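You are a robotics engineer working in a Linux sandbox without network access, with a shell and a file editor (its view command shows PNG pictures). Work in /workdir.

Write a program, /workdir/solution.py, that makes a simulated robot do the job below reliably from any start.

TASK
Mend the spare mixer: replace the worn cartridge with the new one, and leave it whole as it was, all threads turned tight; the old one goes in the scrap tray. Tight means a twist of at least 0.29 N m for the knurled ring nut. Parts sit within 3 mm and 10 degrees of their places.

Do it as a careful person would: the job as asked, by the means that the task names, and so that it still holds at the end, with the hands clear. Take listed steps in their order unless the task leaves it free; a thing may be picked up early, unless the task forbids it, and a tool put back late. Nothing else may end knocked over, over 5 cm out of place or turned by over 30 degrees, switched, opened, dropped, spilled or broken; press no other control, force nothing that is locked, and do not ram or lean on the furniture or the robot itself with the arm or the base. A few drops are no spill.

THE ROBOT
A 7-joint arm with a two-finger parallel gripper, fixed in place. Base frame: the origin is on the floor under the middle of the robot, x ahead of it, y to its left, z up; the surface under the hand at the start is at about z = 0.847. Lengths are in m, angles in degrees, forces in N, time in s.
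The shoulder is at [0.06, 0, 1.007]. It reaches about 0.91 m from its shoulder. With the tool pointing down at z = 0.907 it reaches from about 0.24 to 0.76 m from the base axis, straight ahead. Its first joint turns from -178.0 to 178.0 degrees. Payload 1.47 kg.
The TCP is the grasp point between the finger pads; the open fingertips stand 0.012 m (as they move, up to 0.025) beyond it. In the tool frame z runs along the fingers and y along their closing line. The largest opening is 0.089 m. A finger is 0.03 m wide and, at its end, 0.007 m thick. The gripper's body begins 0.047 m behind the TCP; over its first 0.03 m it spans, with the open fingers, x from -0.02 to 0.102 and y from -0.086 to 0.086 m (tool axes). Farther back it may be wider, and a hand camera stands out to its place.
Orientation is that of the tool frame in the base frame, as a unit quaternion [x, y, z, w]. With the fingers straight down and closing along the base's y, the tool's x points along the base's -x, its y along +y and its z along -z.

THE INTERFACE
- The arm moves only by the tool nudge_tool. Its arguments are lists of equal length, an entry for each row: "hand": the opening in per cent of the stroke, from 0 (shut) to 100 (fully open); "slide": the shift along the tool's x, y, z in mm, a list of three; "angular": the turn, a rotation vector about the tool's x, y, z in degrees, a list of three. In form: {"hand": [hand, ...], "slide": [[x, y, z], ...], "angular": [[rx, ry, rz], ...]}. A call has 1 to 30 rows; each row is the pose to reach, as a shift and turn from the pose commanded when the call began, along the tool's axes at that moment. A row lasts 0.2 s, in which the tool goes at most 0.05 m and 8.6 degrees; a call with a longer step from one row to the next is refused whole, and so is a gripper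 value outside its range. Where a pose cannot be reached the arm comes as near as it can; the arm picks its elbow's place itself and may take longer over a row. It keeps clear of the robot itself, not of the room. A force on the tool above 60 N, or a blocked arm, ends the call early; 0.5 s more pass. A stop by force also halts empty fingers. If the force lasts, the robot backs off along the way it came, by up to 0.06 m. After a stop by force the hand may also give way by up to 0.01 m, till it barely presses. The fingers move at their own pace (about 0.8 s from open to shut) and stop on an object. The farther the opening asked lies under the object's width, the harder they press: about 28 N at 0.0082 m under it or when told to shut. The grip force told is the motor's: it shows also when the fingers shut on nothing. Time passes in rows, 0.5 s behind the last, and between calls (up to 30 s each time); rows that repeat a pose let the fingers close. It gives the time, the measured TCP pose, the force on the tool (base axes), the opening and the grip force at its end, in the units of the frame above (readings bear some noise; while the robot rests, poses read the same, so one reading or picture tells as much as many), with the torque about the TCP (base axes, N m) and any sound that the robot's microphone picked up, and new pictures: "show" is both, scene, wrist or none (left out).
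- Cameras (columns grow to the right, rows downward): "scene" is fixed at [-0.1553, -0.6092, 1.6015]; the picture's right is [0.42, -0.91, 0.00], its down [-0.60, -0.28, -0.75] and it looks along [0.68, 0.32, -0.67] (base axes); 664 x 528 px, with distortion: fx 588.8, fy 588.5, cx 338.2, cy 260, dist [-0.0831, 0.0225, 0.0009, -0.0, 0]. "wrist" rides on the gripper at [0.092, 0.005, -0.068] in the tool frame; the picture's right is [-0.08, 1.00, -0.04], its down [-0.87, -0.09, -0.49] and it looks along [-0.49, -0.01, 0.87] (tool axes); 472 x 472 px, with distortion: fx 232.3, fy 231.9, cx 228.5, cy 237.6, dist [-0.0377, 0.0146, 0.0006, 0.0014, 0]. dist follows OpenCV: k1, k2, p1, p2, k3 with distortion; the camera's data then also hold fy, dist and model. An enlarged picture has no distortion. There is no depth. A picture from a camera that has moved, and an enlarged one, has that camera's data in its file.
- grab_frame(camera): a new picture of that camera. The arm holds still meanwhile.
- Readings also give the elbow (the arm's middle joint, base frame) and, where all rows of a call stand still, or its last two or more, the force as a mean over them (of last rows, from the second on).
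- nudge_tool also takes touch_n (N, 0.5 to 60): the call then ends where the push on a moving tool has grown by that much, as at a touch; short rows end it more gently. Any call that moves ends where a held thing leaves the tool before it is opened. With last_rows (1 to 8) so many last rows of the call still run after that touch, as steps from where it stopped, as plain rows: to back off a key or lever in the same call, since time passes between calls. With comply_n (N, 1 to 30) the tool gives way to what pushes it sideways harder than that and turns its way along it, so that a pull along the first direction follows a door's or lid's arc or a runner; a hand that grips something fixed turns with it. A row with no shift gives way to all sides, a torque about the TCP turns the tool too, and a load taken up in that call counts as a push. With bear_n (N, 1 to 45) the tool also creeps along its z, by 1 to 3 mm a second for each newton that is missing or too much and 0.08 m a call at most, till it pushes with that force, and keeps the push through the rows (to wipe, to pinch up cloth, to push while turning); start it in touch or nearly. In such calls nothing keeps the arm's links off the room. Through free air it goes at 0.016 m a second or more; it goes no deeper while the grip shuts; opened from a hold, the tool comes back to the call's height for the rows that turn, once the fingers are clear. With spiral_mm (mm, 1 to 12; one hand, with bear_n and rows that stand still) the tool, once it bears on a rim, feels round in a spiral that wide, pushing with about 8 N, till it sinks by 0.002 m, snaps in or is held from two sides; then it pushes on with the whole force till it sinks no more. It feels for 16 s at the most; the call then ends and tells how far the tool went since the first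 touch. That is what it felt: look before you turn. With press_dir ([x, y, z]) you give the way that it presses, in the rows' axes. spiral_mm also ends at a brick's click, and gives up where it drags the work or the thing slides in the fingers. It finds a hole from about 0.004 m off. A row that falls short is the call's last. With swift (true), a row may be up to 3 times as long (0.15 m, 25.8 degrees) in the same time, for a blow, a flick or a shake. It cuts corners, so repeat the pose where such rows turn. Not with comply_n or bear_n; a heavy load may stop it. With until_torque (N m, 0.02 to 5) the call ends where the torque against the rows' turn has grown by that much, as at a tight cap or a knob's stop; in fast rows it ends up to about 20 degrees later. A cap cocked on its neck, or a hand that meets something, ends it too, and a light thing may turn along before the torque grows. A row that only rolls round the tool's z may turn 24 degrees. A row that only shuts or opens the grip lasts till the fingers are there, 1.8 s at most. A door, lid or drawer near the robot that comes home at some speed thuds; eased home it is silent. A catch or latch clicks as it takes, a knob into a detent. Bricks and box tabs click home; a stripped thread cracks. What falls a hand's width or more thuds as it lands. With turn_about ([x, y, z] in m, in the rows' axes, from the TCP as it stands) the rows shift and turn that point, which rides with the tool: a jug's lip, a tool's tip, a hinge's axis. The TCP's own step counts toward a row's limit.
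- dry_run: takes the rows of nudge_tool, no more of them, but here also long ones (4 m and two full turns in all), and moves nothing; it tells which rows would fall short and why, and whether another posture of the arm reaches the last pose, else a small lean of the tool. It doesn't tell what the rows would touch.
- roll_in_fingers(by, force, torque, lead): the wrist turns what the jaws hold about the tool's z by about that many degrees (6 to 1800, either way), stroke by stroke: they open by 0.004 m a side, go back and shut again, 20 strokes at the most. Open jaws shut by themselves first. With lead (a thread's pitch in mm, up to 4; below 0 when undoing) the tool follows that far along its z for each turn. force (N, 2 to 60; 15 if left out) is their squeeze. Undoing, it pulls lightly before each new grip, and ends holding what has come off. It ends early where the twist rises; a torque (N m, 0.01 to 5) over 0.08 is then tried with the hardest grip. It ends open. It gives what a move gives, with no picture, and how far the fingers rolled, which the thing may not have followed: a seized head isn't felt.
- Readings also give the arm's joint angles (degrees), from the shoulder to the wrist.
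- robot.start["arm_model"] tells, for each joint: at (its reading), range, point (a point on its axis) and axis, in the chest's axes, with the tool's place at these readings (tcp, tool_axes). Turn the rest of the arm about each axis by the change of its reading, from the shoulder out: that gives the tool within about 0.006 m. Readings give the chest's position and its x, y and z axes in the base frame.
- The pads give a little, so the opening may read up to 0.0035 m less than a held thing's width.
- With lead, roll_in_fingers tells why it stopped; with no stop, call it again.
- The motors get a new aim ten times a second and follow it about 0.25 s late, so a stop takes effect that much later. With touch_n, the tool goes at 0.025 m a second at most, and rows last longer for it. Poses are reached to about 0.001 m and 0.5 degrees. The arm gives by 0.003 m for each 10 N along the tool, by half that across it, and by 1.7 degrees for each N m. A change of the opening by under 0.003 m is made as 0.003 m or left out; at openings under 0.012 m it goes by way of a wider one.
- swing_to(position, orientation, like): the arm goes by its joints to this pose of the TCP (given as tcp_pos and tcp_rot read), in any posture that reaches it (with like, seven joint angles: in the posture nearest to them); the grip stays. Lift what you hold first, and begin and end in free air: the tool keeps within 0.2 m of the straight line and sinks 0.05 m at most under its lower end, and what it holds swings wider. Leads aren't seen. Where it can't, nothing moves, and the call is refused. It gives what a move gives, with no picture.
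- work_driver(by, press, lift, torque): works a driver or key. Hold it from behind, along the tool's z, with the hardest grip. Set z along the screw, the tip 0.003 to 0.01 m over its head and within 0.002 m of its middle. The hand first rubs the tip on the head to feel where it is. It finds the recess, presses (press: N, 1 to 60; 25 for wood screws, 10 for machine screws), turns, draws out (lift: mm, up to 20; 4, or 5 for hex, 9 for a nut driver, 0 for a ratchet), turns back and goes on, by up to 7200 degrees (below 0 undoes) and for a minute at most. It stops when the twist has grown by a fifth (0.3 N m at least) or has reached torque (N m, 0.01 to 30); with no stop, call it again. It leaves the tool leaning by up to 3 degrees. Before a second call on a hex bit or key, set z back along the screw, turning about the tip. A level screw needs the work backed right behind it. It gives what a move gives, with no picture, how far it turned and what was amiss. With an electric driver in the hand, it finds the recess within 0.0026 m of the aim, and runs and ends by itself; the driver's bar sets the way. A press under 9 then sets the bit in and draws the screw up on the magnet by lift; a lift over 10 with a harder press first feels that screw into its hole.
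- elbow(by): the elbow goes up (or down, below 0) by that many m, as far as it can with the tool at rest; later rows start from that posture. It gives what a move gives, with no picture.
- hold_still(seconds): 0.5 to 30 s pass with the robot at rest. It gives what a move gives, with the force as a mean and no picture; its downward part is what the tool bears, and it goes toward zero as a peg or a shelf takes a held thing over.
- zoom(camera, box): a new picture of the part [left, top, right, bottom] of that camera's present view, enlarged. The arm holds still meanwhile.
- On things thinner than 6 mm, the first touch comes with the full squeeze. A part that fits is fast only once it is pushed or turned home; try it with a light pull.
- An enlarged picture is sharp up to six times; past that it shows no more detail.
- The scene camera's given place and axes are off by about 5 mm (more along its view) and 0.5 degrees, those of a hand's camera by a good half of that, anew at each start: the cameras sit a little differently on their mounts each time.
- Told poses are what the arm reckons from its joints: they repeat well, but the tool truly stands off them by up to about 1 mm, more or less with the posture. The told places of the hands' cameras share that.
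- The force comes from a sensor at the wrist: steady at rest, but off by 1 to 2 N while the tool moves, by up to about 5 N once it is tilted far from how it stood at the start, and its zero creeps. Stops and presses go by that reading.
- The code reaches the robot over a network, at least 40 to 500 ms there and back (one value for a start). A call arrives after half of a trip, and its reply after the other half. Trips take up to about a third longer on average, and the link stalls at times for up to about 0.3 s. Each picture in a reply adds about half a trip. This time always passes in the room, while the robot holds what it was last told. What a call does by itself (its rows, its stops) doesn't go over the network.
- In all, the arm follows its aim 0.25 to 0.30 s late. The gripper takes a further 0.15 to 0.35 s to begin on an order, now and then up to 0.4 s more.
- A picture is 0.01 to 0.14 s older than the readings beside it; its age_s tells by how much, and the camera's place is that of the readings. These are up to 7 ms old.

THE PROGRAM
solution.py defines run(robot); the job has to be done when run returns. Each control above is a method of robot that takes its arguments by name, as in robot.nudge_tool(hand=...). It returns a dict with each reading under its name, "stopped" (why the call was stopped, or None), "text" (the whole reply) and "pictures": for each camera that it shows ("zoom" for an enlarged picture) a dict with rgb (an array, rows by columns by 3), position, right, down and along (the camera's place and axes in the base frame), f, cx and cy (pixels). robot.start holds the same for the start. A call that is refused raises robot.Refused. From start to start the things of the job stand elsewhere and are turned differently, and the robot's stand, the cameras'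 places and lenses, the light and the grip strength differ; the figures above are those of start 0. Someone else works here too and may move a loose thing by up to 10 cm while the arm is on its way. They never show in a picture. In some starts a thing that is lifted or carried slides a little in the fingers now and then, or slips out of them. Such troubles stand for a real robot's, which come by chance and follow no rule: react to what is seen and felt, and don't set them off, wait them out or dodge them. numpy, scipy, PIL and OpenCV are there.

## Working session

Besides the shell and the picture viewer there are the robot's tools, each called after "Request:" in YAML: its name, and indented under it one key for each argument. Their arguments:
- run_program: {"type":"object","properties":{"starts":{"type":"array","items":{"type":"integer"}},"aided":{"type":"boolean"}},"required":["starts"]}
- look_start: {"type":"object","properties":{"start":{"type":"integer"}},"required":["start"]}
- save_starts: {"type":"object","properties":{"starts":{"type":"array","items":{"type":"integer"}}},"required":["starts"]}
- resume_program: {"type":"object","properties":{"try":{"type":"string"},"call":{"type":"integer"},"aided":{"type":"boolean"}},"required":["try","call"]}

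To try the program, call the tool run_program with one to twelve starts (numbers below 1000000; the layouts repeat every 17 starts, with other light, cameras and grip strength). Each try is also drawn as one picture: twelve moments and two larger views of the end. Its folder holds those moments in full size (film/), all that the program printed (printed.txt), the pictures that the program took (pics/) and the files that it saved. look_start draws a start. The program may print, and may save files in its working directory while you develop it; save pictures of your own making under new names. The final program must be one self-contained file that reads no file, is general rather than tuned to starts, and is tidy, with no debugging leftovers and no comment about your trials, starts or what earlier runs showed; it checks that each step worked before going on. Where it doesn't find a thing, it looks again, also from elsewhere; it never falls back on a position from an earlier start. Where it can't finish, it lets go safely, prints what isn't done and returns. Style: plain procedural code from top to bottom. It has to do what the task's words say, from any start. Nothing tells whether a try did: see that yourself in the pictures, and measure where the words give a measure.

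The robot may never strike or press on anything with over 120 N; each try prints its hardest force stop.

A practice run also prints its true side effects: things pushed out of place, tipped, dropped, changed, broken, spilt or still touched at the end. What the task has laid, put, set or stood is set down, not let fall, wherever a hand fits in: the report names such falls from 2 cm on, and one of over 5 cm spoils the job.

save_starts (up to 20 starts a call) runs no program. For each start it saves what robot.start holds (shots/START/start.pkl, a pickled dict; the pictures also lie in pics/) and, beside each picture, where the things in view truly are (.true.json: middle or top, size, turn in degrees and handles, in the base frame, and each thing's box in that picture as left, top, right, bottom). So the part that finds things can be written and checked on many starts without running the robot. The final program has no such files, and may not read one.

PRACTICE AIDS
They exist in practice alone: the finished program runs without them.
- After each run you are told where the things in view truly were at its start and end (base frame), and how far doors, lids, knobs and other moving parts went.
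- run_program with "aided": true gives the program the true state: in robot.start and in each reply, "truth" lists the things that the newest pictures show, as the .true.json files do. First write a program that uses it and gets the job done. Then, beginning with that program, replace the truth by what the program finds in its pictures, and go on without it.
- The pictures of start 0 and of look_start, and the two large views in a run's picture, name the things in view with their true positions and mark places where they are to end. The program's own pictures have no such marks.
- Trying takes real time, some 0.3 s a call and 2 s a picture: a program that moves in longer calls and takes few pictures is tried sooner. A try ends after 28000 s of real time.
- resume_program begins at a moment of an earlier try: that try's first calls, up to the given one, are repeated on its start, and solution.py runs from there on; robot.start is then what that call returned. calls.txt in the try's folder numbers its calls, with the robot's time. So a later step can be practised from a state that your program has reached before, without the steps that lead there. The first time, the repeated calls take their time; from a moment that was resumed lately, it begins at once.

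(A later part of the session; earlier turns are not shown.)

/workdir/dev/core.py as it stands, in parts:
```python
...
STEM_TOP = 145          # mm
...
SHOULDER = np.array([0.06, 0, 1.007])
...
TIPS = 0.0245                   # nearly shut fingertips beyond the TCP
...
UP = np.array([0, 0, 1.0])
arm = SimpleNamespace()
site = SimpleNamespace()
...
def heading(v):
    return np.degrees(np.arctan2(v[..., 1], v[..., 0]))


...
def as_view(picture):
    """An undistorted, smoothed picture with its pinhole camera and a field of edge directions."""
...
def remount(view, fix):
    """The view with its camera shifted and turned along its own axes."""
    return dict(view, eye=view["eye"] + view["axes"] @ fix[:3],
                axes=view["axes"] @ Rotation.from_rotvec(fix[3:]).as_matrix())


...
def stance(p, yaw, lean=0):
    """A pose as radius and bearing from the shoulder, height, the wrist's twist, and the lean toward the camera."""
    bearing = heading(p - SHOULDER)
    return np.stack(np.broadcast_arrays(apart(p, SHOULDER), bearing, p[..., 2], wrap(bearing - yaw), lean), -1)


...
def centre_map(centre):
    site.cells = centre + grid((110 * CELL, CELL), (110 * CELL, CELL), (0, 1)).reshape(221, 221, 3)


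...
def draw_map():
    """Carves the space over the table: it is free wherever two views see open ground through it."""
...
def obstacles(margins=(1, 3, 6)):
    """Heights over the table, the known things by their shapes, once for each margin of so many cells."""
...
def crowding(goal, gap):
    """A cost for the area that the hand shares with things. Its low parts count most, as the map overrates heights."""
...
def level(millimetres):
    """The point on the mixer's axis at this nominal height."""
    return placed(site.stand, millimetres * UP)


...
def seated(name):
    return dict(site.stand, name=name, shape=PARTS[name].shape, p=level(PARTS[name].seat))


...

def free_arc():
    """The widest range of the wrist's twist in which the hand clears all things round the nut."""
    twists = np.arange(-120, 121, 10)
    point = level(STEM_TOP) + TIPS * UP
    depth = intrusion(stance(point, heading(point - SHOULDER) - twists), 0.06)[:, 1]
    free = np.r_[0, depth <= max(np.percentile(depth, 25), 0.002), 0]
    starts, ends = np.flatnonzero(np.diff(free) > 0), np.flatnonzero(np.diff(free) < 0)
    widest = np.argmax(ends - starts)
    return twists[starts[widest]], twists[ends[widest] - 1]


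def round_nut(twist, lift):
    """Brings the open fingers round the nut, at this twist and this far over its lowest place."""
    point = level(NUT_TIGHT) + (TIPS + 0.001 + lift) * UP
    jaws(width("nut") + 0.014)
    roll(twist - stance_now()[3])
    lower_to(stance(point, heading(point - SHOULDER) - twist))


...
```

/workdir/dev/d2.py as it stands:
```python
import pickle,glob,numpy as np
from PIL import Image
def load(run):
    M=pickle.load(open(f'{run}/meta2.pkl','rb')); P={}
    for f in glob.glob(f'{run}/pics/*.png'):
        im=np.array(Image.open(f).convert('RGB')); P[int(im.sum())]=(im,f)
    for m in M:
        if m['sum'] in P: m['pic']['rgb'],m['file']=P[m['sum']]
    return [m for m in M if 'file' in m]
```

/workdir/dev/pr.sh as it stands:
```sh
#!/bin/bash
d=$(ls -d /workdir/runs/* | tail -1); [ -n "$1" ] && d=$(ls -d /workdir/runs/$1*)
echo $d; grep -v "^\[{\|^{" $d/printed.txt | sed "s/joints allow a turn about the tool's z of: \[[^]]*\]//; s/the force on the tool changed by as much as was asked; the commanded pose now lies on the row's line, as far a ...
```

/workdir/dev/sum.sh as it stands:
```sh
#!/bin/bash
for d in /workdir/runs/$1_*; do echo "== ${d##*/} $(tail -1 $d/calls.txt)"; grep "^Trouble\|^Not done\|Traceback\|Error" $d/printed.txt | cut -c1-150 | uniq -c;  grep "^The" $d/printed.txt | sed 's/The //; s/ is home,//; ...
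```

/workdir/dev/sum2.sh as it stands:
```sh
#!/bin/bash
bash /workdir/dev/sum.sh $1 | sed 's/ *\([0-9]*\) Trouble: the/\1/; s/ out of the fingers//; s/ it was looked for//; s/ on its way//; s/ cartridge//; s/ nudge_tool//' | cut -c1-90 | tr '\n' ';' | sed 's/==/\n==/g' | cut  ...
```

Request:
run_program:
  starts: [164,165,166,168,169,170,171,172,173,174,175,178]

```text
start 164: the program ran to its end; ended at 1451 s after 684 calls; force stops 0; side effects: none; picture: runs/034_start164/film.png
truly, at the start (base frame, m): new cartridge middle [0.536, -0.388, 0.847], turned -156.0 degrees; chrome shroud middle [0.579, -0.227, 0.922], turned -124.0 degrees; mixer lever middle [0.555, -0.211, 0.96], turned -124.0 degrees; scrap tray top [0.445, -0.465, 0.819], turned -9.0 degrees; cream cleanser middle [0.626, -0.054, 0.929], turned -73.0 degrees
truly, at the end (base frame, m): new cartridge middle [0.578, -0.226, 0.93], turned -123.0 degrees; knurled ring nut middle [0.579, -0.227, 0.921], turned 3.0 degrees; chrome shroud middle [0.579, -0.227, 0.922], turned -36.0 degrees; mixer lever middle [0.555, -0.21, 0.96], turned -125.0 degrees; worn cartridge middle [0.445, -0.461, 0.852], turned -95.0 degrees; scrap tray top [0.445, -0.465, 0.819], turned -9.0 degrees; cream cleanser middle [0.626, -0.054, 0.929], turned -73.0 degrees; leaflet middle [0.781, -0.493, 0.964], turned -108.0 degrees; scrap tray middle [0.445, -0.465, 0.828], turned -9.0 degrees

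start 165: the program ran to its end; ended at 1194 s after 594 calls; force stops 0; side effects: none; picture: runs/034_start165/film.png
truly, at the start (base frame, m): new cartridge middle [0.558, -0.402, 0.844], turned 65.0 degrees; chrome shroud middle [0.527, -0.325, 0.923], turned -140.0 degrees; mixer lever middle [0.507, -0.302, 0.963], turned -140.0 degrees; scrap tray top [0.352, -0.416, 0.815], turned 101.0 degrees; scrap tray middle [0.352, -0.416, 0.825], turned 101.0 degrees; cream cleanser middle [0.424, -0.157, 0.922], turned 116.0 degrees
truly, at the end (base frame, m): new cartridge middle [0.526, -0.324, 0.931], turned -138.0 degrees; knurled ring nut middle [0.527, -0.325, 0.921], turned -84.0 degrees; chrome shroud middle [0.527, -0.325, 0.923], turned -139.0 degrees; mixer lever middle [0.507, -0.302, 0.963], turned -139.0 degrees; worn cartridge middle [0.351, -0.417, 0.849], turned -165.0 degrees; scrap tray top [0.352, -0.416, 0.815], turned 101.0 degrees; cream cleanser middle [0.424, -0.157, 0.922], turned 116.0 degrees; scrap tray middle [0.352, -0.416, 0.825], turned 101.0 degrees; leaflet middle [0.757, -0.542, 0.954], turned -133.0 degrees

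start 166: the program ran to its end; ended at 962 s after 530 calls; force stops 0; side effects: none; picture: runs/034_start166/film.png
truly, at the start (base frame, m): new cartridge middle [0.149, -0.604, 0.798], turned 136.0 degrees; chrome shroud middle [0.232, -0.515, 0.868], turned -168.0 degrees; mixer lever middle [0.226, -0.489, 0.902], turned -168.0 degrees; scrap tray top [0.03, -0.629, 0.772], turned 148.0 degrees; mini lotion middle [0.086, -0.398, 0.816], turned 8.0 degrees
truly, at the end (base frame, m): new cartridge middle [0.232, -0.514, 0.875], turned -167.0 degrees; knurled ring nut middle [0.232, -0.515, 0.866], turned -9.0 degrees; chrome shroud middle [0.232, -0.515, 0.868], turned -168.0 degrees; mixer lever middle [0.227, -0.489, 0.902], turned -168.0 degrees; worn cartridge middle [0.033, -0.627, 0.802], turned 179.0 degrees; scrap tray top [0.03, -0.629, 0.772], turned 148.0 degrees; mini lotion middle [0.086, -0.398, 0.816], turned 8.0 degrees; leaflet middle [0.286, -0.833, 0.901], turned -154.0 degrees; scrap tray middle [0.03, -0.629, 0.78], turned 148.0 degrees

start 168: the program ran to its end; ended at 1315 s after 654 calls; force stops 0; side effects: none; picture: runs/034_start168/film.png
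truly, at the start (base frame, m): new cartridge middle [0.492, -0.395, 0.756], turned -79.0 degrees; chrome shroud middle [0.622, -0.32, 0.831], turned -136.0 degrees; mixer lever middle [0.602, -0.299, 0.868], turned -136.0 degrees; scrap tray top [0.433, -0.532, 0.727], turned -132.0 degrees; soap refill bottle middle [0.434, -0.231, 0.83], turned 76.0 degrees; scrap tray middle [0.433, -0.532, 0.736], turned -132.0 degrees
truly, at the end (base frame, m): new cartridge middle [0.621, -0.319, 0.839], turned -136.0 degrees; knurled ring nut middle [0.622, -0.32, 0.829], turned -160.0 degrees; chrome shroud middle [0.622, -0.32, 0.831], turned -135.0 degrees; mixer lever middle [0.602, -0.298, 0.868], turned -138.0 degrees; worn cartridge middle [0.431, -0.534, 0.76], turned 45.0 degrees; scrap tray top [0.433, -0.532, 0.727], turned -132.0 degrees; soap refill bottle middle [0.434, -0.231, 0.83], turned 76.0 degrees; leaflet middle [0.837, -0.381, 0.851], turned -134.0 degrees; scrap tray middle [0.433, -0.532, 0.736], turned -132.0 degrees

start 169: the program ran to its end; ended at 1227 s after 578 calls; force stops 0; side effects: none; picture: runs/034_start169/film.png
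truly, at the start (base frame, m): new cartridge middle [0.451, -0.575, 0.622], turned 133.0 degrees; chrome shroud middle [0.52, -0.422, 0.683], turned -135.0 degrees; mixer lever middle [0.501, -0.402, 0.714], turned -135.0 degrees; scrap tray top [0.271, -0.568, 0.598], turned 102.0 degrees; shampoo bottle middle [0.155, -0.38, 0.704], turned 103.0 degrees; scrap tray middle [0.271, -0.568, 0.605], turned 102.0 degrees
truly, at the end (base frame, m): new cartridge middle [0.519, -0.421, 0.69], turned -135.0 degrees; knurled ring nut middle [0.52, -0.422, 0.682], turned 46.0 degrees; chrome shroud middle [0.52, -0.422, 0.683], turned -135.0 degrees; mixer lever middle [0.501, -0.402, 0.714], turned -136.0 degrees; worn cartridge middle [0.268, -0.565, 0.625], turned -150.0 degrees; scrap tray top [0.271, -0.568, 0.598], turned 102.0 degrees; leaflet middle [0.719, -0.632, 0.716], turned -124.0 degrees

start 170: the program ran to its end; ended at 1069 s after 560 calls; force stops 0; side effects: none; picture: runs/034_start170/film.png
truly, at the start (base frame, m): new cartridge middle [0.296, -0.338, 0.879], turned 178.0 degrees; chrome shroud middle [0.491, -0.304, 0.953], turned -134.0 degrees; mixer lever middle [0.471, -0.284, 0.989], turned -134.0 degrees; scrap tray top [0.362, -0.493, 0.852], turned -146.0 degrees; spray bottle middle [0.165, -0.671, 0.986], turned 25.0 degrees
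truly, at the end (base frame, m): new cartridge middle [0.49, -0.302, 0.96], turned -135.0 degrees; knurled ring nut middle [0.491, -0.304, 0.951], turned -107.0 degrees; chrome shroud middle [0.491, -0.304, 0.953], turned -128.0 degrees; mixer lever middle [0.471, -0.283, 0.989], turned -135.0 degrees; worn cartridge middle [0.362, -0.492, 0.883], turned -136.0 degrees; scrap tray top [0.362, -0.494, 0.852], turned -146.0 degrees

start 171: the program ran to its end; ended at 1880 s after 886 calls; force stops 0; side effects: none; picture: runs/034_start171/film.png
truly, at the start (base frame, m): new cartridge middle [0.311, -0.323, 0.863], turned 138.0 degrees; chrome shroud middle [0.453, -0.4, 0.936], turned -140.0 degrees; mixer lever middle [0.434, -0.377, 0.973], turned -140.0 degrees; scrap tray top [0.271, -0.539, 0.835], turned -129.0 degrees; hand cream tube middle [0.455, -0.211, 0.903], turned 100.0 degrees; toothbrush cup middle [0.597, -0.23, 0.883], turned 65.0 degrees
truly, at the end (base frame, m): new cartridge middle [0.452, -0.398, 0.944], turned -140.0 degrees; knurled ring nut middle [0.453, -0.4, 0.935], turned -86.0 degrees; chrome shroud middle [0.453, -0.4, 0.936], turned -140.0 degrees; mixer lever middle [0.434, -0.377, 0.973], turned -140.0 degrees; worn cartridge middle [0.256, -0.528, 0.867], turned 15.0 degrees; scrap tray top [0.271, -0.539, 0.835], turned -129.0 degrees; hand cream tube middle [0.455, -0.211, 0.903], turned 100.0 degrees; toothbrush cup middle [0.597, -0.23, 0.883], turned 65.0 degrees; leaflet middle [0.608, -0.611, 0.973], turned -156.0 degrees; scrap tray middle [0.271, -0.539, 0.844], turned -129.0 degrees; bath salt box middle [0.132, -0.378, 0.883], turned 17.0 degrees

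start 172: the program ran to its end; ended at 3430 s after 2408 calls; force stops 0; side effects: none; picture: runs/034_start172/film.png
truly, at the start (base frame, m): new cartridge middle [0.248, -0.48, 0.793], turned 89.0 degrees; chrome shroud middle [0.427, -0.522, 0.873], turned -149.0 degrees; mixer lever middle [0.411, -0.495, 0.913], turned -149.0 degrees; scrap tray top [0.241, -0.648, 0.762], turned 83.0 degrees; cotton pad pack middle [0.095, -0.397, 0.823], turned 145.0 degrees; hand cream tube middle [0.321, -0.361, 0.831], turned -133.0 degrees; scrap tray middle [0.241, -0.648, 0.771], turned 83.0 degrees
truly, at the end (base frame, m): new cartridge middle [0.426, -0.52, 0.881], turned -150.0 degrees; knurled ring nut middle [0.427, -0.522, 0.871], turned -41.0 degrees; chrome shroud middle [0.427, -0.522, 0.873], turned -148.0 degrees; mixer lever middle [0.411, -0.495, 0.913], turned -149.0 degrees; worn cartridge middle [0.222, -0.622, 0.797], turned -136.0 degrees; scrap tray top [0.241, -0.648, 0.762], turned 83.0 degrees; soap refill bottle middle [0.588, -0.512, 0.864], turned -161.0 degrees; hand cream tube middle [0.321, -0.361, 0.831], turned -133.0 degrees; scrap tray middle [0.241, -0.648, 0.771], turned 83.0 degrees; leaflet middle [0.46, -0.864, 0.896], turned -158.0 degrees; cotton pad pack middle [0.095, -0.397, 0.823], turned 145.0 degrees

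start 173: the program ran to its end; ended at 1288 s after 642 calls; force stops 0; side effects: none; picture: runs/034_start173/film.png
truly, at the start (base frame, m): new cartridge middle [0.426, 0.553, 0.753], turned 156.0 degrees; chrome shroud middle [0.297, 0.622, 0.828], turned -36.0 degrees; mixer lever middle [0.28, 0.599, 0.865], turned -36.0 degrees; scrap tray top [0.496, 0.452, 0.725], turned 80.0 degrees; cotton ball jar middle [0.528, 0.199, 0.796], turned -154.0 degrees
truly, at the end (base frame, m): new cartridge middle [0.296, 0.621, 0.835], turned -36.0 degrees; knurled ring nut middle [0.297, 0.622, 0.826], turned 44.0 degrees; chrome shroud middle [0.297, 0.622, 0.828], turned -36.0 degrees; mixer lever middle [0.279, 0.599, 0.865], turned -37.0 degrees; worn cartridge middle [0.496, 0.452, 0.757], turned -105.0 degrees; scrap tray top [0.497, 0.452, 0.725], turned 80.0 degrees; leaflet middle [0.47, 0.824, 0.849], turned -30.0 degrees; scrap tray middle [0.497, 0.452, 0.734], turned 80.0 degrees

start 174: the program ran to its end; ended at 1246 s after 558 calls; force stops 0; side effects: none; picture: runs/034_start174/film.png
truly, at the start (base frame, m): new cartridge middle [0.389, -0.242, 0.813], turned -3.0 degrees; chrome shroud middle [0.504, -0.332, 0.895], turned -132.0 degrees; mixer lever middle [0.481, -0.31, 0.935], turned -132.0 degrees; scrap tray top [0.333, -0.404, 0.782], turned -151.0 degrees
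truly, at the end (base frame, m): new cartridge middle [0.503, -0.33, 0.903], turned -135.0 degrees; knurled ring nut middle [0.504, -0.332, 0.893], turned -65.0 degrees; chrome shroud middle [0.504, -0.332, 0.895], turned -131.0 degrees; mixer lever middle [0.48, -0.311, 0.935], turned -131.0 degrees; worn cartridge middle [0.331, -0.405, 0.817], turned -120.0 degrees; scrap tray top [0.333, -0.404, 0.782], turned -151.0 degrees

start 175: the program ran to its end; ended at 985 s after 523 calls; force stops 0; side effects: none; picture: runs/034_start175/film.png
truly, at the start (base frame, m): new cartridge middle [0.452, -0.415, 0.837], turned 158.0 degrees; chrome shroud middle [0.545, -0.324, 0.916], turned -127.0 degrees; mixer lever middle [0.52, -0.306, 0.956], turned -127.0 degrees; scrap tray top [0.33, -0.502, 0.807], turned -113.0 degrees
truly, at the end (base frame, m): new cartridge middle [0.543, -0.323, 0.924], turned -126.0 degrees; knurled ring nut middle [0.545, -0.324, 0.914], turned -53.0 degrees; chrome shroud middle [0.545, -0.324, 0.916], turned -127.0 degrees; mixer lever middle [0.52, -0.306, 0.956], turned -126.0 degrees; worn cartridge middle [0.329, -0.501, 0.841], turned -150.0 degrees; scrap tray top [0.33, -0.502, 0.807], turned -113.0 degrees

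start 178: the program ran to its end; ended at 1025 s after 539 calls; force stops 0; side effects: none; picture: runs/034_start178/film.png
truly, at the start (base frame, m): new cartridge middle [0.44, -0.384, 0.691], turned 118.0 degrees; chrome shroud middle [0.597, -0.239, 0.755], turned -128.0 degrees; mixer lever middle [0.576, -0.222, 0.787], turned -128.0 degrees; scrap tray top [0.385, -0.464, 0.668], turned -141.0 degrees; deodorant can middle [0.164, -0.392, 0.744], turned -171.0 degrees; scrap tray middle [0.385, -0.464, 0.676], turned -141.0 degrees; bath salt box middle [0.43, -0.052, 0.712], turned -63.0 degrees
truly, at the end (base frame, m): new cartridge middle [0.596, -0.238, 0.761], turned -127.0 degrees; knurled ring nut middle [0.597, -0.239, 0.753], turned 34.0 degrees; chrome shroud middle [0.597, -0.239, 0.755], turned -129.0 degrees; mixer lever middle [0.576, -0.221, 0.787], turned -129.0 degrees; worn cartridge middle [0.387, -0.463, 0.695], turned 150.0 degrees; scrap tray top [0.385, -0.464, 0.668], turned -141.0 degrees; leaflet middle [0.799, -0.403, 0.796], turned -120.0 degrees; bath salt box middle [0.43, -0.052, 0.712], turned -63.0 degrees; toothpaste tube middle [0.884, -0.054, 0.744], turned -120.0 degrees; scrap tray middle [0.385, -0.464, 0.676], turned -141.0 degrees
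```

```bash
cd /workdir && bash dev/sum2.sh 034
```

```text
== 034_start164 684 1450.8 s;1 shroud slipped.;new +0.2|nut 0.4 N m, -0.4|shroud -0.2|lever +0.0|mixer is mended.|;
== 034_start165 594 1193.5 s;1 lever slipped.;new +0.0|nut 0.4 N m, -0.2|shroud +0.2|lever -0.2|mixer is mended.|;
== 034_start166 530 961.9 s;new +0.3|nut 0.4 N m, -0.3|shroud +0.3|lever +0.4|mixer is mended.|;
== 034_start168 654 1315.1 s;new +0.2|nut 0.4 N m, -0.1|shroud -0.2|lever +0.0|mixer is mended.|;
== 034_start169 578 1226.9 s;1 lever slipped.;new -0.1|nut 0.4 N m, +0.1|shroud +0.0|lever +0.1|mixer is mended.|;
== 034_start170 560 1069.0 s;new -0.5|nut 0.4 N m, -1.5|shroud -0.2|lever +0.1|mixer is mended.|;
== 034_start171 886 1880.2 s;1 lever slipped.;1 lever is not where.;2 hand met something.;1 lever slipped.;new -0.1|nut 0.4 N m, -0.1|shroud -0.1|lever -0.2|mixer is mended.|;
== 034_start172 2408 3429.9 s;new +0.3|nut 0.4 N m, +0.1|shroud -0.2|lever +0.3|mixer is mended.|;
== 034_start173 642 1288.2 s;new -0.1|nut 0.4 N m, -0.1|shroud +0.3|lever +0.0|mixer is mended.|;
== 034_start174 558 1245.6 s;new -0.4|nut 0.4 N m, -0.9|shroud -0.1|lever -0.1|mixer is mended.|;
== 034_start175 523 984.7 s;new +0.1|nut 0.4 N m, -1.7|shroud +0.1|lever -0.1|mixer is mended.|;
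== 034_start178 539 1024.6 s;new +0.4|nut 0.4 N m, -1.2|shroud -0.2|lever +0.1|mixer is mended.|;
```

```bash
cd /workdir && grep -h "free_arc" runs/03[34]*/printed.txt runs/023*/printed.txt | awk '{print $3}' | sort | uniq -c | tr '\n' ' '; echo; grep -h "free_arc" runs/034_start172/printed.txt | cut -c1-60; bash dev/pr.sh 034_start171 190 | grep -v "swing\|step \|survey" | grep -B4 -A3 "hand met\|lever slipped" | head -40; python3 - <<'EOF'
from PIL import Image
im=Image.open('/workdir/runs/034_start172/map3.png').convert('RGB')
a=Image.open('/workdir/runs/034_start172/pics/000_scene.png').convert('RGB')
c=Image.new('RGB',(442+a.width,a.height)); c.paste(im.crop((221,0,442,221)).resize((442,442),0),(0,0)); c.paste(a,(442,0)); c.save('/workdir/dev/o1.png')
EOF
```

```text
      4 (-120,-20)       7 (-120,-30)       4 (-120,-40)       1 (-120,-70)      41 (-120,120)       1 (-120,20)       1 (-20,120)       1 (-20,70)       1 (-30,70)       2 (-30,80)       3 (-50,120)       1 (0,120)       2 (10,20)       1 (30,120) 
  free_arc() = (10,20) t359 p[ 426.5 -520.9  941.5] w124 l0 
  free_arc() = (10,20) t2183 p[ 427.  -520.9  892.4] w123 l0
  best_grip(<p[ 453.2 -399.9  955.9] yaw129.8 tilt0.0 sc0.85>) = ([0.5608, -45.4821, 0.9824, 154.6691, 0.0],0.0441,[0.0, 0.0, 1.0]) t175 p[ 453.5 -399.7 1043.3] w-70 l0 F[-0.2  0.5 -0.7] g0.
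   ! heard: pop t203 p[ 453.4 -400.1  991.6] w155 l0 F[-0.9  1.3 -2.2] g44.0 j7
  pull(0.9903, [-0.11, 0.4, -0.25]) = True t203 p[ 453.4 -400.1  991.6] w155 l0 F[-0.9  1.3 -2.2] g44.0 j7 
  ! heard: thud | stopped in row 5: the held thing left the tool; the commanded pose is now th t205 p[ 453.4 -400.  1032.9] w155 l0 F[-0.2  0.6 -0.4] g32.8 j7
Trouble: the lever slipped out of the fingers.
 feel_top(lever) = 0.9756 t307 p[ 453.1 -399.6 1043.7] w-40 l0 F[ 0.4  0.6 -1.1] g0.0 j-8 
Trouble: the lever is not where it was looked for.
 likely_places(lever) = [[0.5632, -0.3699, 0.8317],[0.6082, -0.3749, 0.8317],[0.4282, -0.5199, 0.8317],[0.3582, -0.6199, 0.8317]] t381 p[ 165.8 -280.7 1204.8] w140 l0 F[ 0.4  0.6 -0.6] g88.7
 inspect(lever, [0.5632, -0.3699, 0.8317]) = <p[ 550.8 -372.   854.8] yaw-28.4 tilt91.5 sc0.63> t401 p[ 487.4 -373.6 1072.8] w139 l-0 F[ 0.4  0.6 -0.6] g69.5 j2 
  best_grip(<p[ 550.8 -372.   854.8] yaw-28.4 tilt91.5 sc0.63>) = ([0.6006, -36.0213, 0.8689, -7.9445, 30.0],0.0284,[-0.2374, -0.971, -0.0262]) t401 p[ 487.4 -373.6 1072.8] w139 l-0 F[ 0.4  
  ! stopped in row 10: TOUCH t427 p[ 546.1 -353.1  874.2] w-8 l30 F[ 0.6  0.3 -1.1] g48.8 j-12
Trouble: the hand met something on its way.
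 inspect(lever, [0.5574, -0.3594, 0.8544]) = <p[ 551.2 -371.4  853.1] yaw-27.4 tilt90.1 sc0.92> t523 p[ 568.4 -343.9  978.4] w-79 l-0 F[ 0.6  0.5 -0.2] g69.5 j-35 
  best_grip(<p[ 551.2 -371.4  853.1] yaw-27.4 tilt90.1 sc0.92>) = ([0.6205, -35.6948, 0.8633, -8.2762, 0.0],0.0284,[-0.1809, -0.9835, -0.0014]) t523 p[ 568.4 -343.9  978.4] w-79 l-0 F[ 0.6  
  ! stopped in row 11: TOUCH t548 p[ 563.8 -362.1  869.7] w-8 l-0 F[0.  0.8 0.7] g48.8 j-30
Trouble: the hand met something on its way.
 inspect(lever, [0.5578, -0.3588, 0.8531]) = <p[ 551.1 -371.6  853.7] yaw-27.8 tilt90.2 sc0.65> t637 p[ 555.1 -357.3  944. ] w-66 l-0 F[0.5 0.3 0.1] g69.5 j-13 
  best_grip(<p[ 551.1 -371.6  853.7] yaw-27.8 tilt90.2 sc0.65>) = ([0.6076, -37.0234, 0.8684, 80.7239, 30.0],0.0445,[-0.1955, -0.9807, -0.0037]) t637 p[ 555.1 -357.3  944. ] w-66 l-0 F[0.5 0
  !  t656 p[ 545.6 -365.7  869.9] w81 l30 F[-0.2  2.2  8.4] g65.5 j10
--
 inspect(lever, [0.1127, -0.605, 0.8523]) = <p[ 128.  -608.6  853.8] yaw72.3 tilt91.0 sc0.91> t691 p[ 113.6 -601.9  944.4] w-70 l-0 F[0.2 0.6 0. ] g69.5 j32 
  best_grip(<p[ 128.  -608.6  853.8] yaw72.3 tilt91.0 sc0.91>) = ([0.609, -84.3555, 0.8685, 113.1961, -28.0],0.0445,[-0.003, -0.017, 0.9999]) t691 p[ 113.6 -601.9  944.4] w-70 l-0 F[0.2 0.6 
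 grasp(lever) = False t719 p[ 120.  -605.8  953.6] w114 l-28 F[ 0.4  0.4 -2.8] g44.5 j38 
  ! stopped in row 14: the held thing left the tool; the commanded pose is now the measured on t722 p[ 111.7 -603.7  953.3] w41 l7 F[0.6 0.8 0.1] g20.5 j49
Trouble: the lever slipped out of the fingers.
 likely_places(lever) = [[0.0732, -0.5649, 0.8317],[0.1382, -0.5699, 0.8317],[-0.0168, -0.7399, 0.8317],[0.8882, -0.0299, 0.8317]] t808 p[ 184.7 -273.  1204.5] w140 l0 F[0.8 0.7 0.2] g88.5 j
 inspect(lever, [0.0732, -0.5649, 0.8317]) = None t818 p[  75.9 -566.4  944.5] w47 l-0 F[0.9 0.5 0.5] g70.5 j13 
 inspect(lever, [0.1382, -0.5699, 0.8317]) = <p[ 132.  -569.2  831.4] yaw168.5 tilt0.0 sc0.86> t827 p[ 142.2 -570.6  943.8] w38 l-0 F[0.9 0.7 0. ] g70.5 j11 
```

View /workdir/dev/o1.png

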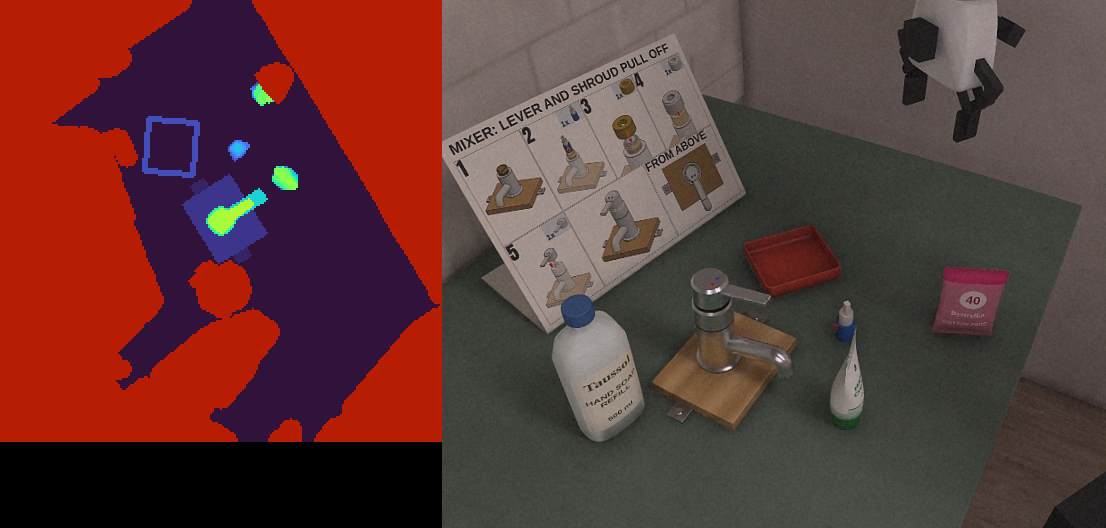

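```bash
cd /workdir && python3 - <<'EOF'
s=open('dev/core.py').read()
old=s[s.index('def free_arc('):s.index('def round_nut(')]
new='''def free_arc():
    """A wide range of the wrist's twist, 60 degrees at least, in which the hand best clears the things round the nut."""
    twists = np.arange(-120, 121, 10)
    point = level(STEM_TOP + 5) + TIPS * UP
    costs = [crowding(goal, 0.06) for goal in stance(point, heading(point - SHOULDER) - twists)]
    arcs = [(max(costs[i:j + 1]) - 0.0002 * (twists[j] - twists[i]), twists[i], twists[j])
            for i in range(len(twists)) for j in range(i + 6, len(twists))]
    return min(arcs)[1:]


'''
new=new.replace("A wide range of the wrist's twist, 60 degrees at least, in which the hand best clears the things round the nut.","A wide range of the wrist's twist, 60 degrees at least, in which the hand best clears things near the nut.")
open('dev/core.py','w').write(s.replace(old,new))
EOF
cat > dev/t16.py <<'EOF'
import sys,glob,re,numpy as np
sys.path.insert(0,'dev')
from d2 import load
from core import *
from multiprocessing import Pool
def one(d):
    t=open(d+'/printed.txt').read(); old=re.findall(r'free_arc\(\) = (\S+)',t)
    M=load(d); i=[k for k,m in enumerate(M) if 'zoom' in m['file']][0]
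    site.views=[remount(as_view(m['pic']),M[i+3]['mount']) for m in M[i-6:i]]; site.stand=M[i+3]['stand']; arm.load=None
    site.parts={n:seated(n) for n in ("lever","shroud","nut","worn cartridge")}
    centre_map(site.stand['p']); draw_map(); obstacles(); del site.parts['lever'],site.parts['shroud']
    point = level(STEM_TOP + 5) + TIPS * UP
    c=[crowding(g,0.06) for g in stance(point, heading(point - SHOULDER) - np.arange(-120,121,20))]
    return d[5:],old[0],tuple(map(int,free_arc())),' '.join('%.0f'%(100*x) for x in c)
for r in Pool(2).map(one,sorted(glob.glob('runs/03[34]_*')+glob.glob('runs/023_*'))):
    if r[1]!='(-120,120)' or r[2]!=(-120,120): print(*r)
EOF
OMP_NUM_THREADS=1 python3 dev/t16.py
```

```text
023_start137 (-120,-70) (-120, -20) 0 1 2 3 0 3 22 32 41 5 0 0 0
023_start139 (-120,-30) (-120, -40) 0 0 0 0 0 3 7 5 1 0 0 0 0
023_start144 (-120,20) (-120, -40) 0 0 0 0 0 1 2 2 1 0 0 0 0
023_start145 (-120,-40) (-120, -60) 0 0 0 0 1 21 68 61 14 0 0 0 0
023_start147 (-50,120) (-50, 120) 1 2 2 3 0 1 1 1 0 0 0 0 0
023_start151 (-20,70) (-120, -50) 94 123 148 144 166 240 274 280 265 193 120 148 146
033_start154 (-120,-30) (-120, -40) 0 0 0 0 0 3 22 33 41 5 0 0 0
033_start156 (-120,-20) (-120, -40) 0 0 0 0 0 1 7 6 1 0 0 0 0
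033_start158 (-20,120) (-10, 120) 0 0 11 70 62 1 0 1 0 0 0 0 0
033_start162 (-120,-40) (-120, -60) 0 0 0 0 1 57 58 23 6 0 0 0 0
034_start164 (-50,120) (-50, 120) 5 43 61 32 0 1 2 1 0 0 0 0 0
034_start168 (-30,80) (-120, -60) 73 70 103 115 156 231 255 263 255 183 64 103 116
034_start171 (-120,-30) (-120, -40) 0 0 0 0 0 6 23 52 51 5 0 0 0
034_start172 (10,20) (-10, 120) 1 7 92 137 120 56 2 1 4 1 1 2 0
034_start173 (-120,-30) (-120, -40) 0 0 0 0 0 1 7 7 3 0 0 0 0
034_start178 (-120,120) (-120, -40) 0 0 0 0 0 1 4 2 1 0 0 0 0
```

```bash
cd /workdir && awk 'length>120{print FILENAME": "FNR": "length}' dev/core.py; cp dev/core.py dev/core_v7.py; cp dev/core.py solution.py; python3 - <<'EOF'
import ast,re
src=open('/workdir/solution.py').read(); t=ast.parse(src)
names=[n.name for n in t.body if isinstance(n,ast.FunctionDef)]+[x.id for n in t.body if isinstance(n,ast.Assign) for x in ast.walk(n.targets[0]) if isinstance(x,ast.Name)]
used=[n.id for n in ast.walk(t) if isinstance(n,ast.Name) and isinstance(n.ctx,ast.Load)]
print('unused',[n for n in names if n not in used]); print(len(src.splitlines()),'lines')
print([l.strip() for l in src.splitlines() if re.search(r'open\(|truth|pickle|imwrite|print\(',l)])
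EOF
```

```text
unused ['run']
1359 lines
['print(f"The {name} is home, {1000 * proud:+.1f} mm off the former height.")', 'print(f"The nut is tightened to {torque} N m, {1000 * proud:+.1f} mm off the former height.")', 'print(f"Trouble: {trouble}.")', 'print(f"Not done: {\', \'.join(step[0] for step in steps)}." if steps else "The mixer is mended.")']
```

Request:
run_program:
  starts: [2040,2041,2042,2043,2046,2047,2049,2050,2052,2054,2055,2056]

```text
start 2040: the program ran to its end; ended at 1239 s after 613 calls; force stops 0; side effects: none; picture: runs/035_start2040/film.png
truly, at the start (base frame, m): new cartridge middle [0.296, -0.338, 0.879], turned 178.0 degrees; chrome shroud middle [0.491, -0.304, 0.953], turned -134.0 degrees; mixer lever middle [0.471, -0.284, 0.989], turned -134.0 degrees; scrap tray top [0.362, -0.493, 0.852], turned -146.0 degrees
truly, at the end (base frame, m): new cartridge middle [0.49, -0.302, 0.96], turned -134.0 degrees; knurled ring nut middle [0.491, -0.304, 0.951], turned -89.0 degrees; chrome shroud middle [0.491, -0.304, 0.953], turned -134.0 degrees; mixer lever middle [0.471, -0.284, 0.989], turned -135.0 degrees; worn cartridge middle [0.361, -0.492, 0.883], turned -151.0 degrees; scrap tray top [0.362, -0.493, 0.852], turned -146.0 degrees; leaflet middle [0.667, -0.565, 0.99], turned -116.0 degrees; scrap tray middle [0.362, -0.493, 0.86], turned -146.0 degrees
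Trouble: the nut slipped out of the fingers.
The new cartridge is home, +0.2 mm off the former height.
The nut is tightened to 0.4 N m, -1.5 mm off the former height.
The shroud is home, -0.1 mm off the former height.
The lever is home, -0.3 mm off the former height.
The mixer is mended.

start 2041: the program ran to its end; ended at 1294 s after 730 calls; force stops 0; side effects: none; picture: runs/035_start2041/film.png
truly, at the start (base frame, m): new cartridge middle [0.311, -0.323, 0.863], turned 138.0 degrees; chrome shroud middle [0.453, -0.4, 0.936], turned -140.0 degrees; mixer lever middle [0.434, -0.377, 0.973], turned -140.0 degrees; scrap tray top [0.271, -0.539, 0.835], turned -129.0 degrees; bath salt box middle [0.132, -0.378, 0.883], turned 17.0 degrees
truly, at the end (base frame, m): new cartridge middle [0.452, -0.398, 0.944], turned -140.0 degrees; knurled ring nut middle [0.453, -0.4, 0.935], turned -112.0 degrees; chrome shroud middle [0.453, -0.4, 0.936], turned -140.0 degrees; mixer lever middle [0.434, -0.377, 0.973], turned -141.0 degrees; worn cartridge middle [0.254, -0.528, 0.867], turned 106.0 degrees; scrap tray top [0.271, -0.539, 0.835], turned -129.0 degrees; hand cream tube middle [0.455, -0.211, 0.903], turned 100.0 degrees; toothbrush cup middle [0.597, -0.23, 0.883], turned 65.0 degrees
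The new cartridge is home, +0.2 mm off the former height.
The nut is tightened to 0.4 N m, -0.5 mm off the former height.
The shroud is home, -0.6 mm off the former height.
The lever is home, -0.3 mm off the former height.
The mixer is mended.

start 2042: the program ran to its end; ended at 1650 s after 850 calls; force stops 0; side effects: none; picture: runs/035_start2042/film.png
truly, at the start (base frame, m): new cartridge middle [0.248, -0.48, 0.793], turned 89.0 degrees; chrome shroud middle [0.427, -0.522, 0.873], turned -149.0 degrees; mixer lever middle [0.411, -0.495, 0.913], turned -149.0 degrees; scrap tray top [0.241, -0.648, 0.762], turned 83.0 degrees; deodorant can middle [0.018, -0.677, 0.845], turned 86.0 degrees
truly, at the end (base frame, m): new cartridge middle [0.426, -0.52, 0.881], turned -149.0 degrees; knurled ring nut middle [0.427, -0.522, 0.871], turned 11.0 degrees; chrome shroud middle [0.427, -0.522, 0.873], turned -147.0 degrees; mixer lever middle [0.411, -0.495, 0.913], turned -149.0 degrees; worn cartridge middle [0.222, -0.624, 0.797], turned -135.0 degrees; scrap tray top [0.241, -0.648, 0.762], turned 83.0 degrees; soap refill bottle middle [0.588, -0.512, 0.864], turned -161.0 degrees; mini shower gel middle [0.458, -0.348, 0.805], turned 108.0 degrees; scrap tray middle [0.241, -0.648, 0.771], turned 83.0 degrees; leaflet middle [0.46, -0.864, 0.896], turned -158.0 degrees
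The new cartridge is home, +0.1 mm off the former height.
The nut is tightened to 0.36 N m, -0.2 mm off the former height.
Trouble: stopped in row 1: the held thing left the tool; the commanded pose is now the measured one.
Trouble: stopped in row 1: the held thing left the tool; the commanded pose is now the measured one.
The shroud is home, +0.1 mm off the former height.
The lever is home, +0.1 mm off the former height.
The mixer is mended.

start 2043: the program ran to its end; ended at 1625 s after 743 calls; force stops 0; side effects: none; picture: runs/035_start2043/film.png
truly, at the start (base frame, m): new cartridge middle [0.426, 0.553, 0.753], turned 156.0 degrees; chrome shroud middle [0.297, 0.622, 0.828], turned -36.0 degrees; mixer lever middle [0.28, 0.599, 0.865], turned -36.0 degrees; scrap tray top [0.496, 0.452, 0.725], turned 80.0 degrees
truly, at the end (base frame, m): new cartridge middle [0.296, 0.621, 0.835], turned -37.0 degrees; knurled ring nut middle [0.297, 0.622, 0.826], turned 12.0 degrees; chrome shroud middle [0.297, 0.622, 0.828], turned -36.0 degrees; mixer lever middle [0.279, 0.599, 0.865], turned -37.0 degrees; worn cartridge middle [0.498, 0.45, 0.757], turned -177.0 degrees; scrap tray top [0.496, 0.452, 0.725], turned 80.0 degrees; leaflet middle [0.47, 0.824, 0.849], turned -30.0 degrees; scrap tray middle [0.496, 0.452, 0.734], turned 80.0 degrees
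The new cartridge is home, +0.4 mm off the former height.
Trouble: the part is not between the fingers.
Trouble: the nut is not where it was looked for.
The nut is tightened to 0.4 N m, -0.2 mm off the former height.
The shroud is home, -0.2 mm off the former height.
The lever is home, +0.1 mm off the former height.
The mixer is mended.

start 2046: the program ran to its end; ended at 999 s after 508 calls; force stops 0; side effects: none; picture: runs/035_start2046/film.png
truly, at the start (base frame, m): new cartridge middle [0.459, -0.179, 0.785], turned 85.0 degrees; chrome shroud middle [0.548, -0.102, 0.854], turned -104.0 degrees; mixer lever middle [0.52, -0.095, 0.888], turned -104.0 degrees; scrap tray top [0.41, -0.296, 0.759], turned 27.0 degrees; soap refill bottle middle [0.471, 0.111, 0.852], turned 159.0 degrees; hand cream tube middle [0.654, 0.02, 0.823], turned -106.0 degrees
truly, at the end (base frame, m): new cartridge middle [0.547, -0.101, 0.861], turned -106.0 degrees; knurled ring nut middle [0.548, -0.102, 0.852], turned -80.0 degrees; chrome shroud middle [0.548, -0.102, 0.854], turned -104.0 degrees; mixer lever middle [0.52, -0.094, 0.888], turned -106.0 degrees; worn cartridge middle [0.411, -0.296, 0.789], turned -148.0 degrees; scrap tray top [0.41, -0.296, 0.759], turned 27.0 degrees; hand cream tube middle [0.654, 0.02, 0.823], turned -106.0 degrees; soap refill bottle middle [0.471, 0.111, 0.852], turned 159.0 degrees; leaflet middle [0.805, -0.2, 0.896], turned -121.0 degrees; scrap tray middle [0.41, -0.296, 0.768], turned 27.0 degrees
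The new cartridge is home, +0.0 mm off the former height.
The nut is tightened to 0.4 N m, -1.1 mm off the former height.
The shroud is home, -0.4 mm off the former height.
The lever is home, +0.0 mm off the former height.
The mixer is mended.

start 2047: the program ran to its end; ended at 1468 s after 660 calls; force stops 0; side effects: none; picture: runs/035_start2047/film.png
truly, at the start (base frame, m): new cartridge middle [0.536, -0.459, 0.683], turned -126.0 degrees; chrome shroud middle [0.623, -0.395, 0.746], turned -136.0 degrees; mixer lever middle [0.606, -0.377, 0.777], turned -136.0 degrees; scrap tray top [0.485, -0.565, 0.659], turned 127.0 degrees; deodorant can middle [0.326, -0.454, 0.732], turned 18.0 degrees; toothbrush cup middle [0.503, -0.244, 0.702], turned -149.0 degrees; scrap tray middle [0.485, -0.565, 0.667], turned 127.0 degrees
truly, at the end (base frame, m): new cartridge middle [0.622, -0.394, 0.752], turned -136.0 degrees; knurled ring nut middle [0.623, -0.395, 0.744], turned -83.0 degrees; chrome shroud middle [0.623, -0.395, 0.746], turned -156.0 degrees; mixer lever middle [0.606, -0.377, 0.777], turned -136.0 degrees; worn cartridge middle [0.471, -0.564, 0.686], turned 170.0 degrees; scrap tray top [0.485, -0.565, 0.659], turned 127.0 degrees; toothbrush cup middle [0.503, -0.244, 0.702], turned -149.0 degrees; leaflet middle [0.808, -0.607, 0.777], turned -145.0 degrees; deodorant can middle [0.326, -0.454, 0.732], turned 18.0 degrees; scrap tray middle [0.485, -0.565, 0.667], turned 127.0 degrees
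Trouble: the worn cartridge does not come off.
The new cartridge is home, +0.5 mm off the former height.
The nut is tightened to 0.4 N m, -0.8 mm off the former height.
Trouble: the shroud slipped out of the fingers.
The shroud is home, +0.3 mm off the former height.
The lever is home, +0.0 mm off the former height.
The mixer is mended.

start 2049: the program ran to its end; ended at 1649 s after 906 calls; force stops 0; side effects: none; picture: runs/035_start2049/film.png
truly, at the start (base frame, m): new cartridge middle [0.477, -0.42, 0.724], turned -154.0 degrees; chrome shroud middle [0.64, -0.34, 0.787], turned -131.0 degrees; mixer lever middle [0.619, -0.322, 0.819], turned -131.0 degrees; scrap tray top [0.46, -0.557, 0.7], turned -108.0 degrees
truly, at the end (base frame, m): new cartridge middle [0.639, -0.339, 0.794], turned -133.0 degrees; knurled ring nut middle [0.64, -0.34, 0.786], turned -71.0 degrees; chrome shroud middle [0.64, -0.34, 0.787], turned -130.0 degrees; mixer lever middle [0.619, -0.322, 0.819], turned -130.0 degrees; worn cartridge middle [0.461, -0.554, 0.728], turned 135.0 degrees; scrap tray top [0.46, -0.557, 0.7], turned -109.0 degrees; leaflet middle [0.87, -0.42, 0.811], turned -123.0 degrees
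The new cartridge is home, +0.6 mm off the former height.
The nut is tightened to 0.4 N m, +0.1 mm off the former height.
The shroud is home, -0.2 mm off the former height.
The lever is home, -0.4 mm off the former height.
The mixer is mended.

start 2050: the program ran to its end; ended at 1083 s after 571 calls; force stops 0; side effects: none; picture: runs/035_start2050/film.png
truly, at the start (base frame, m): new cartridge middle [0.427, -0.373, 0.725], turned -148.0 degrees; chrome shroud middle [0.569, -0.275, 0.799], turned -127.0 degrees; mixer lever middle [0.546, -0.258, 0.835], turned -127.0 degrees; scrap tray top [0.516, -0.508, 0.697], turned -134.0 degrees; hand cream tube middle [0.294, -0.253, 0.768], turned 34.0 degrees
truly, at the end (base frame, m): new cartridge middle [0.568, -0.274, 0.806], turned -127.0 degrees; knurled ring nut middle [0.569, -0.275, 0.797], turned 122.0 degrees; chrome shroud middle [0.569, -0.275, 0.799], turned -126.0 degrees; mixer lever middle [0.546, -0.258, 0.835], turned -126.0 degrees; worn cartridge middle [0.502, -0.49, 0.729], turned 2.0 degrees; scrap tray top [0.516, -0.508, 0.697], turned -134.0 degrees; hand cream tube middle [0.294, -0.253, 0.768], turned 34.0 degrees
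The new cartridge is home, +0.9 mm off the former height.
The nut is tightened to 0.4 N m, -0.2 mm off the former height.
The shroud is home, +0.2 mm off the former height.
The lever is home, +0.0 mm off the former height.
The mixer is mended.

start 2052: the program ran to its end; ended at 1045 s after 536 calls; force stops 0; side effects: none; picture: runs/035_start2052/film.png
truly, at the start (base frame, m): new cartridge middle [0.558, -0.402, 0.844], turned 65.0 degrees; chrome shroud middle [0.527, -0.325, 0.923], turned -140.0 degrees; mixer lever middle [0.507, -0.302, 0.963], turned -140.0 degrees; scrap tray top [0.352, -0.416, 0.815], turned 101.0 degrees; cream cleanser middle [0.424, -0.157, 0.922], turned 116.0 degrees
truly, at the end (base frame, m): new cartridge middle [0.526, -0.324, 0.931], turned -140.0 degrees; knurled ring nut middle [0.527, -0.325, 0.921], turned 26.0 degrees; chrome shroud middle [0.527, -0.325, 0.923], turned -140.0 degrees; mixer lever middle [0.508, -0.301, 0.963], turned -142.0 degrees; worn cartridge middle [0.352, -0.417, 0.849], turned -166.0 degrees; scrap tray top [0.352, -0.416, 0.815], turned 101.0 degrees; cream cleanser middle [0.424, -0.157, 0.922], turned 116.0 degrees; scrap tray middle [0.352, -0.416, 0.825], turned 101.0 degrees
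The new cartridge is home, -0.3 mm off the former height.
The nut is tightened to 0.4 N m, -0.5 mm off the former height.
The shroud is home, -0.4 mm off the former height.
The lever is home, +0.0 mm off the former height.
The mixer is mended.

start 2054: the program ran to its end; ended at 1450 s after 710 calls; force stops 0; side effects: none; picture: runs/035_start2054/film.png
truly, at the start (base frame, m): new cartridge middle [0.303, -0.436, 0.668], turned 33.0 degrees; chrome shroud middle [0.465, -0.386, 0.73], turned -138.0 degrees; mixer lever middle [0.446, -0.366, 0.761], turned -138.0 degrees; scrap tray top [0.348, -0.575, 0.645], turned 153.0 degrees; soap refill bottle middle [0.298, -0.236, 0.734], turned 25.0 degrees
truly, at the end (base frame, m): new cartridge middle [0.464, -0.385, 0.736], turned -135.0 degrees; knurled ring nut middle [0.465, -0.386, 0.728], turned -91.0 degrees; chrome shroud middle [0.465, -0.386, 0.73], turned 89.0 degrees; mixer lever middle [0.447, -0.366, 0.761], turned -138.0 degrees; worn cartridge middle [0.35, -0.573, 0.671], turned -150.0 degrees; scrap tray top [0.348, -0.575, 0.645], turned 153.0 degrees; soap refill bottle middle [0.298, -0.236, 0.734], turned 25.0 degrees; scrap tray middle [0.348, -0.575, 0.652], turned 153.0 degrees
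The new cartridge is home, +0.0 mm off the former height.
The nut is tightened to 0.4 N m, -0.7 mm off the former height.
Trouble: the shroud slipped out of the fingers.
Trouble: the part is not between the fingers.
Trouble: the shroud is not where it was looked for.
The shroud is home, +0.0 mm off the former height.
The lever is home, +0.0 mm off the former height.
The mixer is mended.

start 2055: the program ran to its end; ended at 1643 s after 806 calls; force stops 0; side effects: none; picture: runs/035_start2055/film.png
truly, at the start (base frame, m): new cartridge middle [0.492, -0.394, 0.756], turned -79.0 degrees; chrome shroud middle [0.622, -0.319, 0.831], turned -136.0 degrees; mixer lever middle [0.602, -0.298, 0.868], turned -136.0 degrees; scrap tray top [0.434, -0.532, 0.727], turned -132.0 degrees; shampoo bottle middle [0.323, -0.27, 0.848], turned 88.0 degrees
truly, at the end (base frame, m): new cartridge middle [0.621, -0.318, 0.839], turned -135.0 degrees; knurled ring nut middle [0.622, -0.319, 0.829], turned -66.0 degrees; chrome shroud middle [0.622, -0.319, 0.831], turned -136.0 degrees; mixer lever middle [0.602, -0.298, 0.868], turned -136.0 degrees; worn cartridge middle [0.436, -0.534, 0.76], turned 59.0 degrees; scrap tray top [0.434, -0.532, 0.727], turned -132.0 degrees; shampoo bottle middle [0.323, -0.27, 0.848], turned 88.0 degrees; leaflet middle [0.837, -0.381, 0.851], turned -134.0 degrees
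The new cartridge is home, -0.1 mm off the former height.
The nut is tightened to 0.4 N m, -0.4 mm off the former height.
The shroud is home, -0.4 mm off the former height.
The lever is home, -0.1 mm off the former height.
The mixer is mended.

start 2056: the program ran to its end; ended at 2036 s after 1080 calls; force stops 0; side effects: none; picture: runs/035_start2056/film.png
truly, at the start (base frame, m): new cartridge middle [0.451, -0.575, 0.622], turned 133.0 degrees; chrome shroud middle [0.52, -0.422, 0.683], turned -135.0 degrees; mixer lever middle [0.501, -0.402, 0.714], turned -135.0 degrees; scrap tray top [0.271, -0.568, 0.598], turned 102.0 degrees; plaster box middle [0.199, -0.338, 0.649], turned -15.0 degrees; cotton ball jar middle [0.345, -0.264, 0.661], turned 87.0 degrees; scrap tray middle [0.271, -0.568, 0.605], turned 102.0 degrees
truly, at the end (base frame, m): new cartridge middle [0.519, -0.421, 0.69], turned -140.0 degrees; knurled ring nut middle [0.52, -0.422, 0.682], turned -21.0 degrees; chrome shroud middle [0.52, -0.422, 0.683], turned -135.0 degrees; mixer lever middle [0.501, -0.403, 0.714], turned -135.0 degrees; worn cartridge middle [0.272, -0.563, 0.625], turned -150.0 degrees; scrap tray top [0.271, -0.568, 0.598], turned 102.0 degrees; cotton ball jar middle [0.345, -0.264, 0.661], turned 87.0 degrees; leaflet middle [0.719, -0.632, 0.716], turned -124.0 degrees; plaster box middle [0.199, -0.338, 0.649], turned -15.0 degrees; scrap tray middle [0.271, -0.568, 0.605], turned 102.0 degrees
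Trouble: the new cartridge does not go home.
Trouble: the new cartridge does not go home.
The new cartridge is home, +0.2 mm off the former height.
The nut is tightened to 0.4 N m, +0.2 mm off the former height.
The shroud is home, +0.1 mm off the former height.
Trouble: the lever slipped out of the fingers.
The lever is home, +0.2 mm off the former height.
The mixer is mended.
```

```bash
cd /workdir && bash dev/sum2.sh 035
```

```text
== 035_start2040 613 1238.6 s;1 nut slipped.;new +0.2|nut 0.4 N m, -1.5|shroud -0.1|lever -0.3|mixer is mended.|;
== 035_start2041 730 1293.8 s;new +0.2|nut 0.4 N m, -0.5|shroud -0.6|lever -0.3|mixer is mended.|;
== 035_start2042 850 1650.0 s;      2 Trouble: stopped in row 1: the held thing left the tool; the commanded pose is now;new +0.1|nut 0.36 N m, -0.2|shroud +0.1|lever +0.1|mixer is mended.|;
== 035_start2043 743 1624.9 s;1 part is not between the fingers.;1 nut is not where.;new +0.4|nut 0.4 N m, -0.2|shroud -0.2|lever +0.1|mixer is mended.|;
== 035_start2046 508 998.6 s;new +0.0|nut 0.4 N m, -1.1|shroud -0.4|lever +0.0|mixer is mended.|;
== 035_start2047 660 1467.5 s;1 worn does not come off.;1 shroud slipped.;new +0.5|nut 0.4 N m, -0.8|shroud +0.3|lever +0.0|mixer is mended.|;
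== 035_start2049 906 1648.8 s;new +0.6|nut 0.4 N m, +0.1|shroud -0.2|lever -0.4|mixer is mended.|;
== 035_start2050 571 1083.4 s;new +0.9|nut 0.4 N m, -0.2|shroud +0.2|lever +0.0|mixer is mended.|;
== 035_start2052 536 1045.0 s;new -0.3|nut 0.4 N m, -0.5|shroud -0.4|lever +0.0|mixer is mended.|;
== 035_start2054 710 1450.3 s;1 shroud slipped.;1 part is not between the fingers.;1 shroud is not where.;new +0.0|nut 0.4 N m, -0.7|shroud +0.0|lever +0.0|mixer is mended.|;
== 035_start2055 806 1643.0 s;new -0.1|nut 0.4 N m, -0.4|shroud -0.4|lever -0.1|mixer is mended.|;
== 035_start2056 1080 2036.2 s;2 new does not go home.;1 lever slipped.;new +0.2|nut 0.4 N m, +0.2|shroud +0.1|lever +0.2|mixer is mended.|;
```

```bash
cd /workdir && cat dev/core.py dev/dbg.py > solution.py
```

```text
(no output)
```

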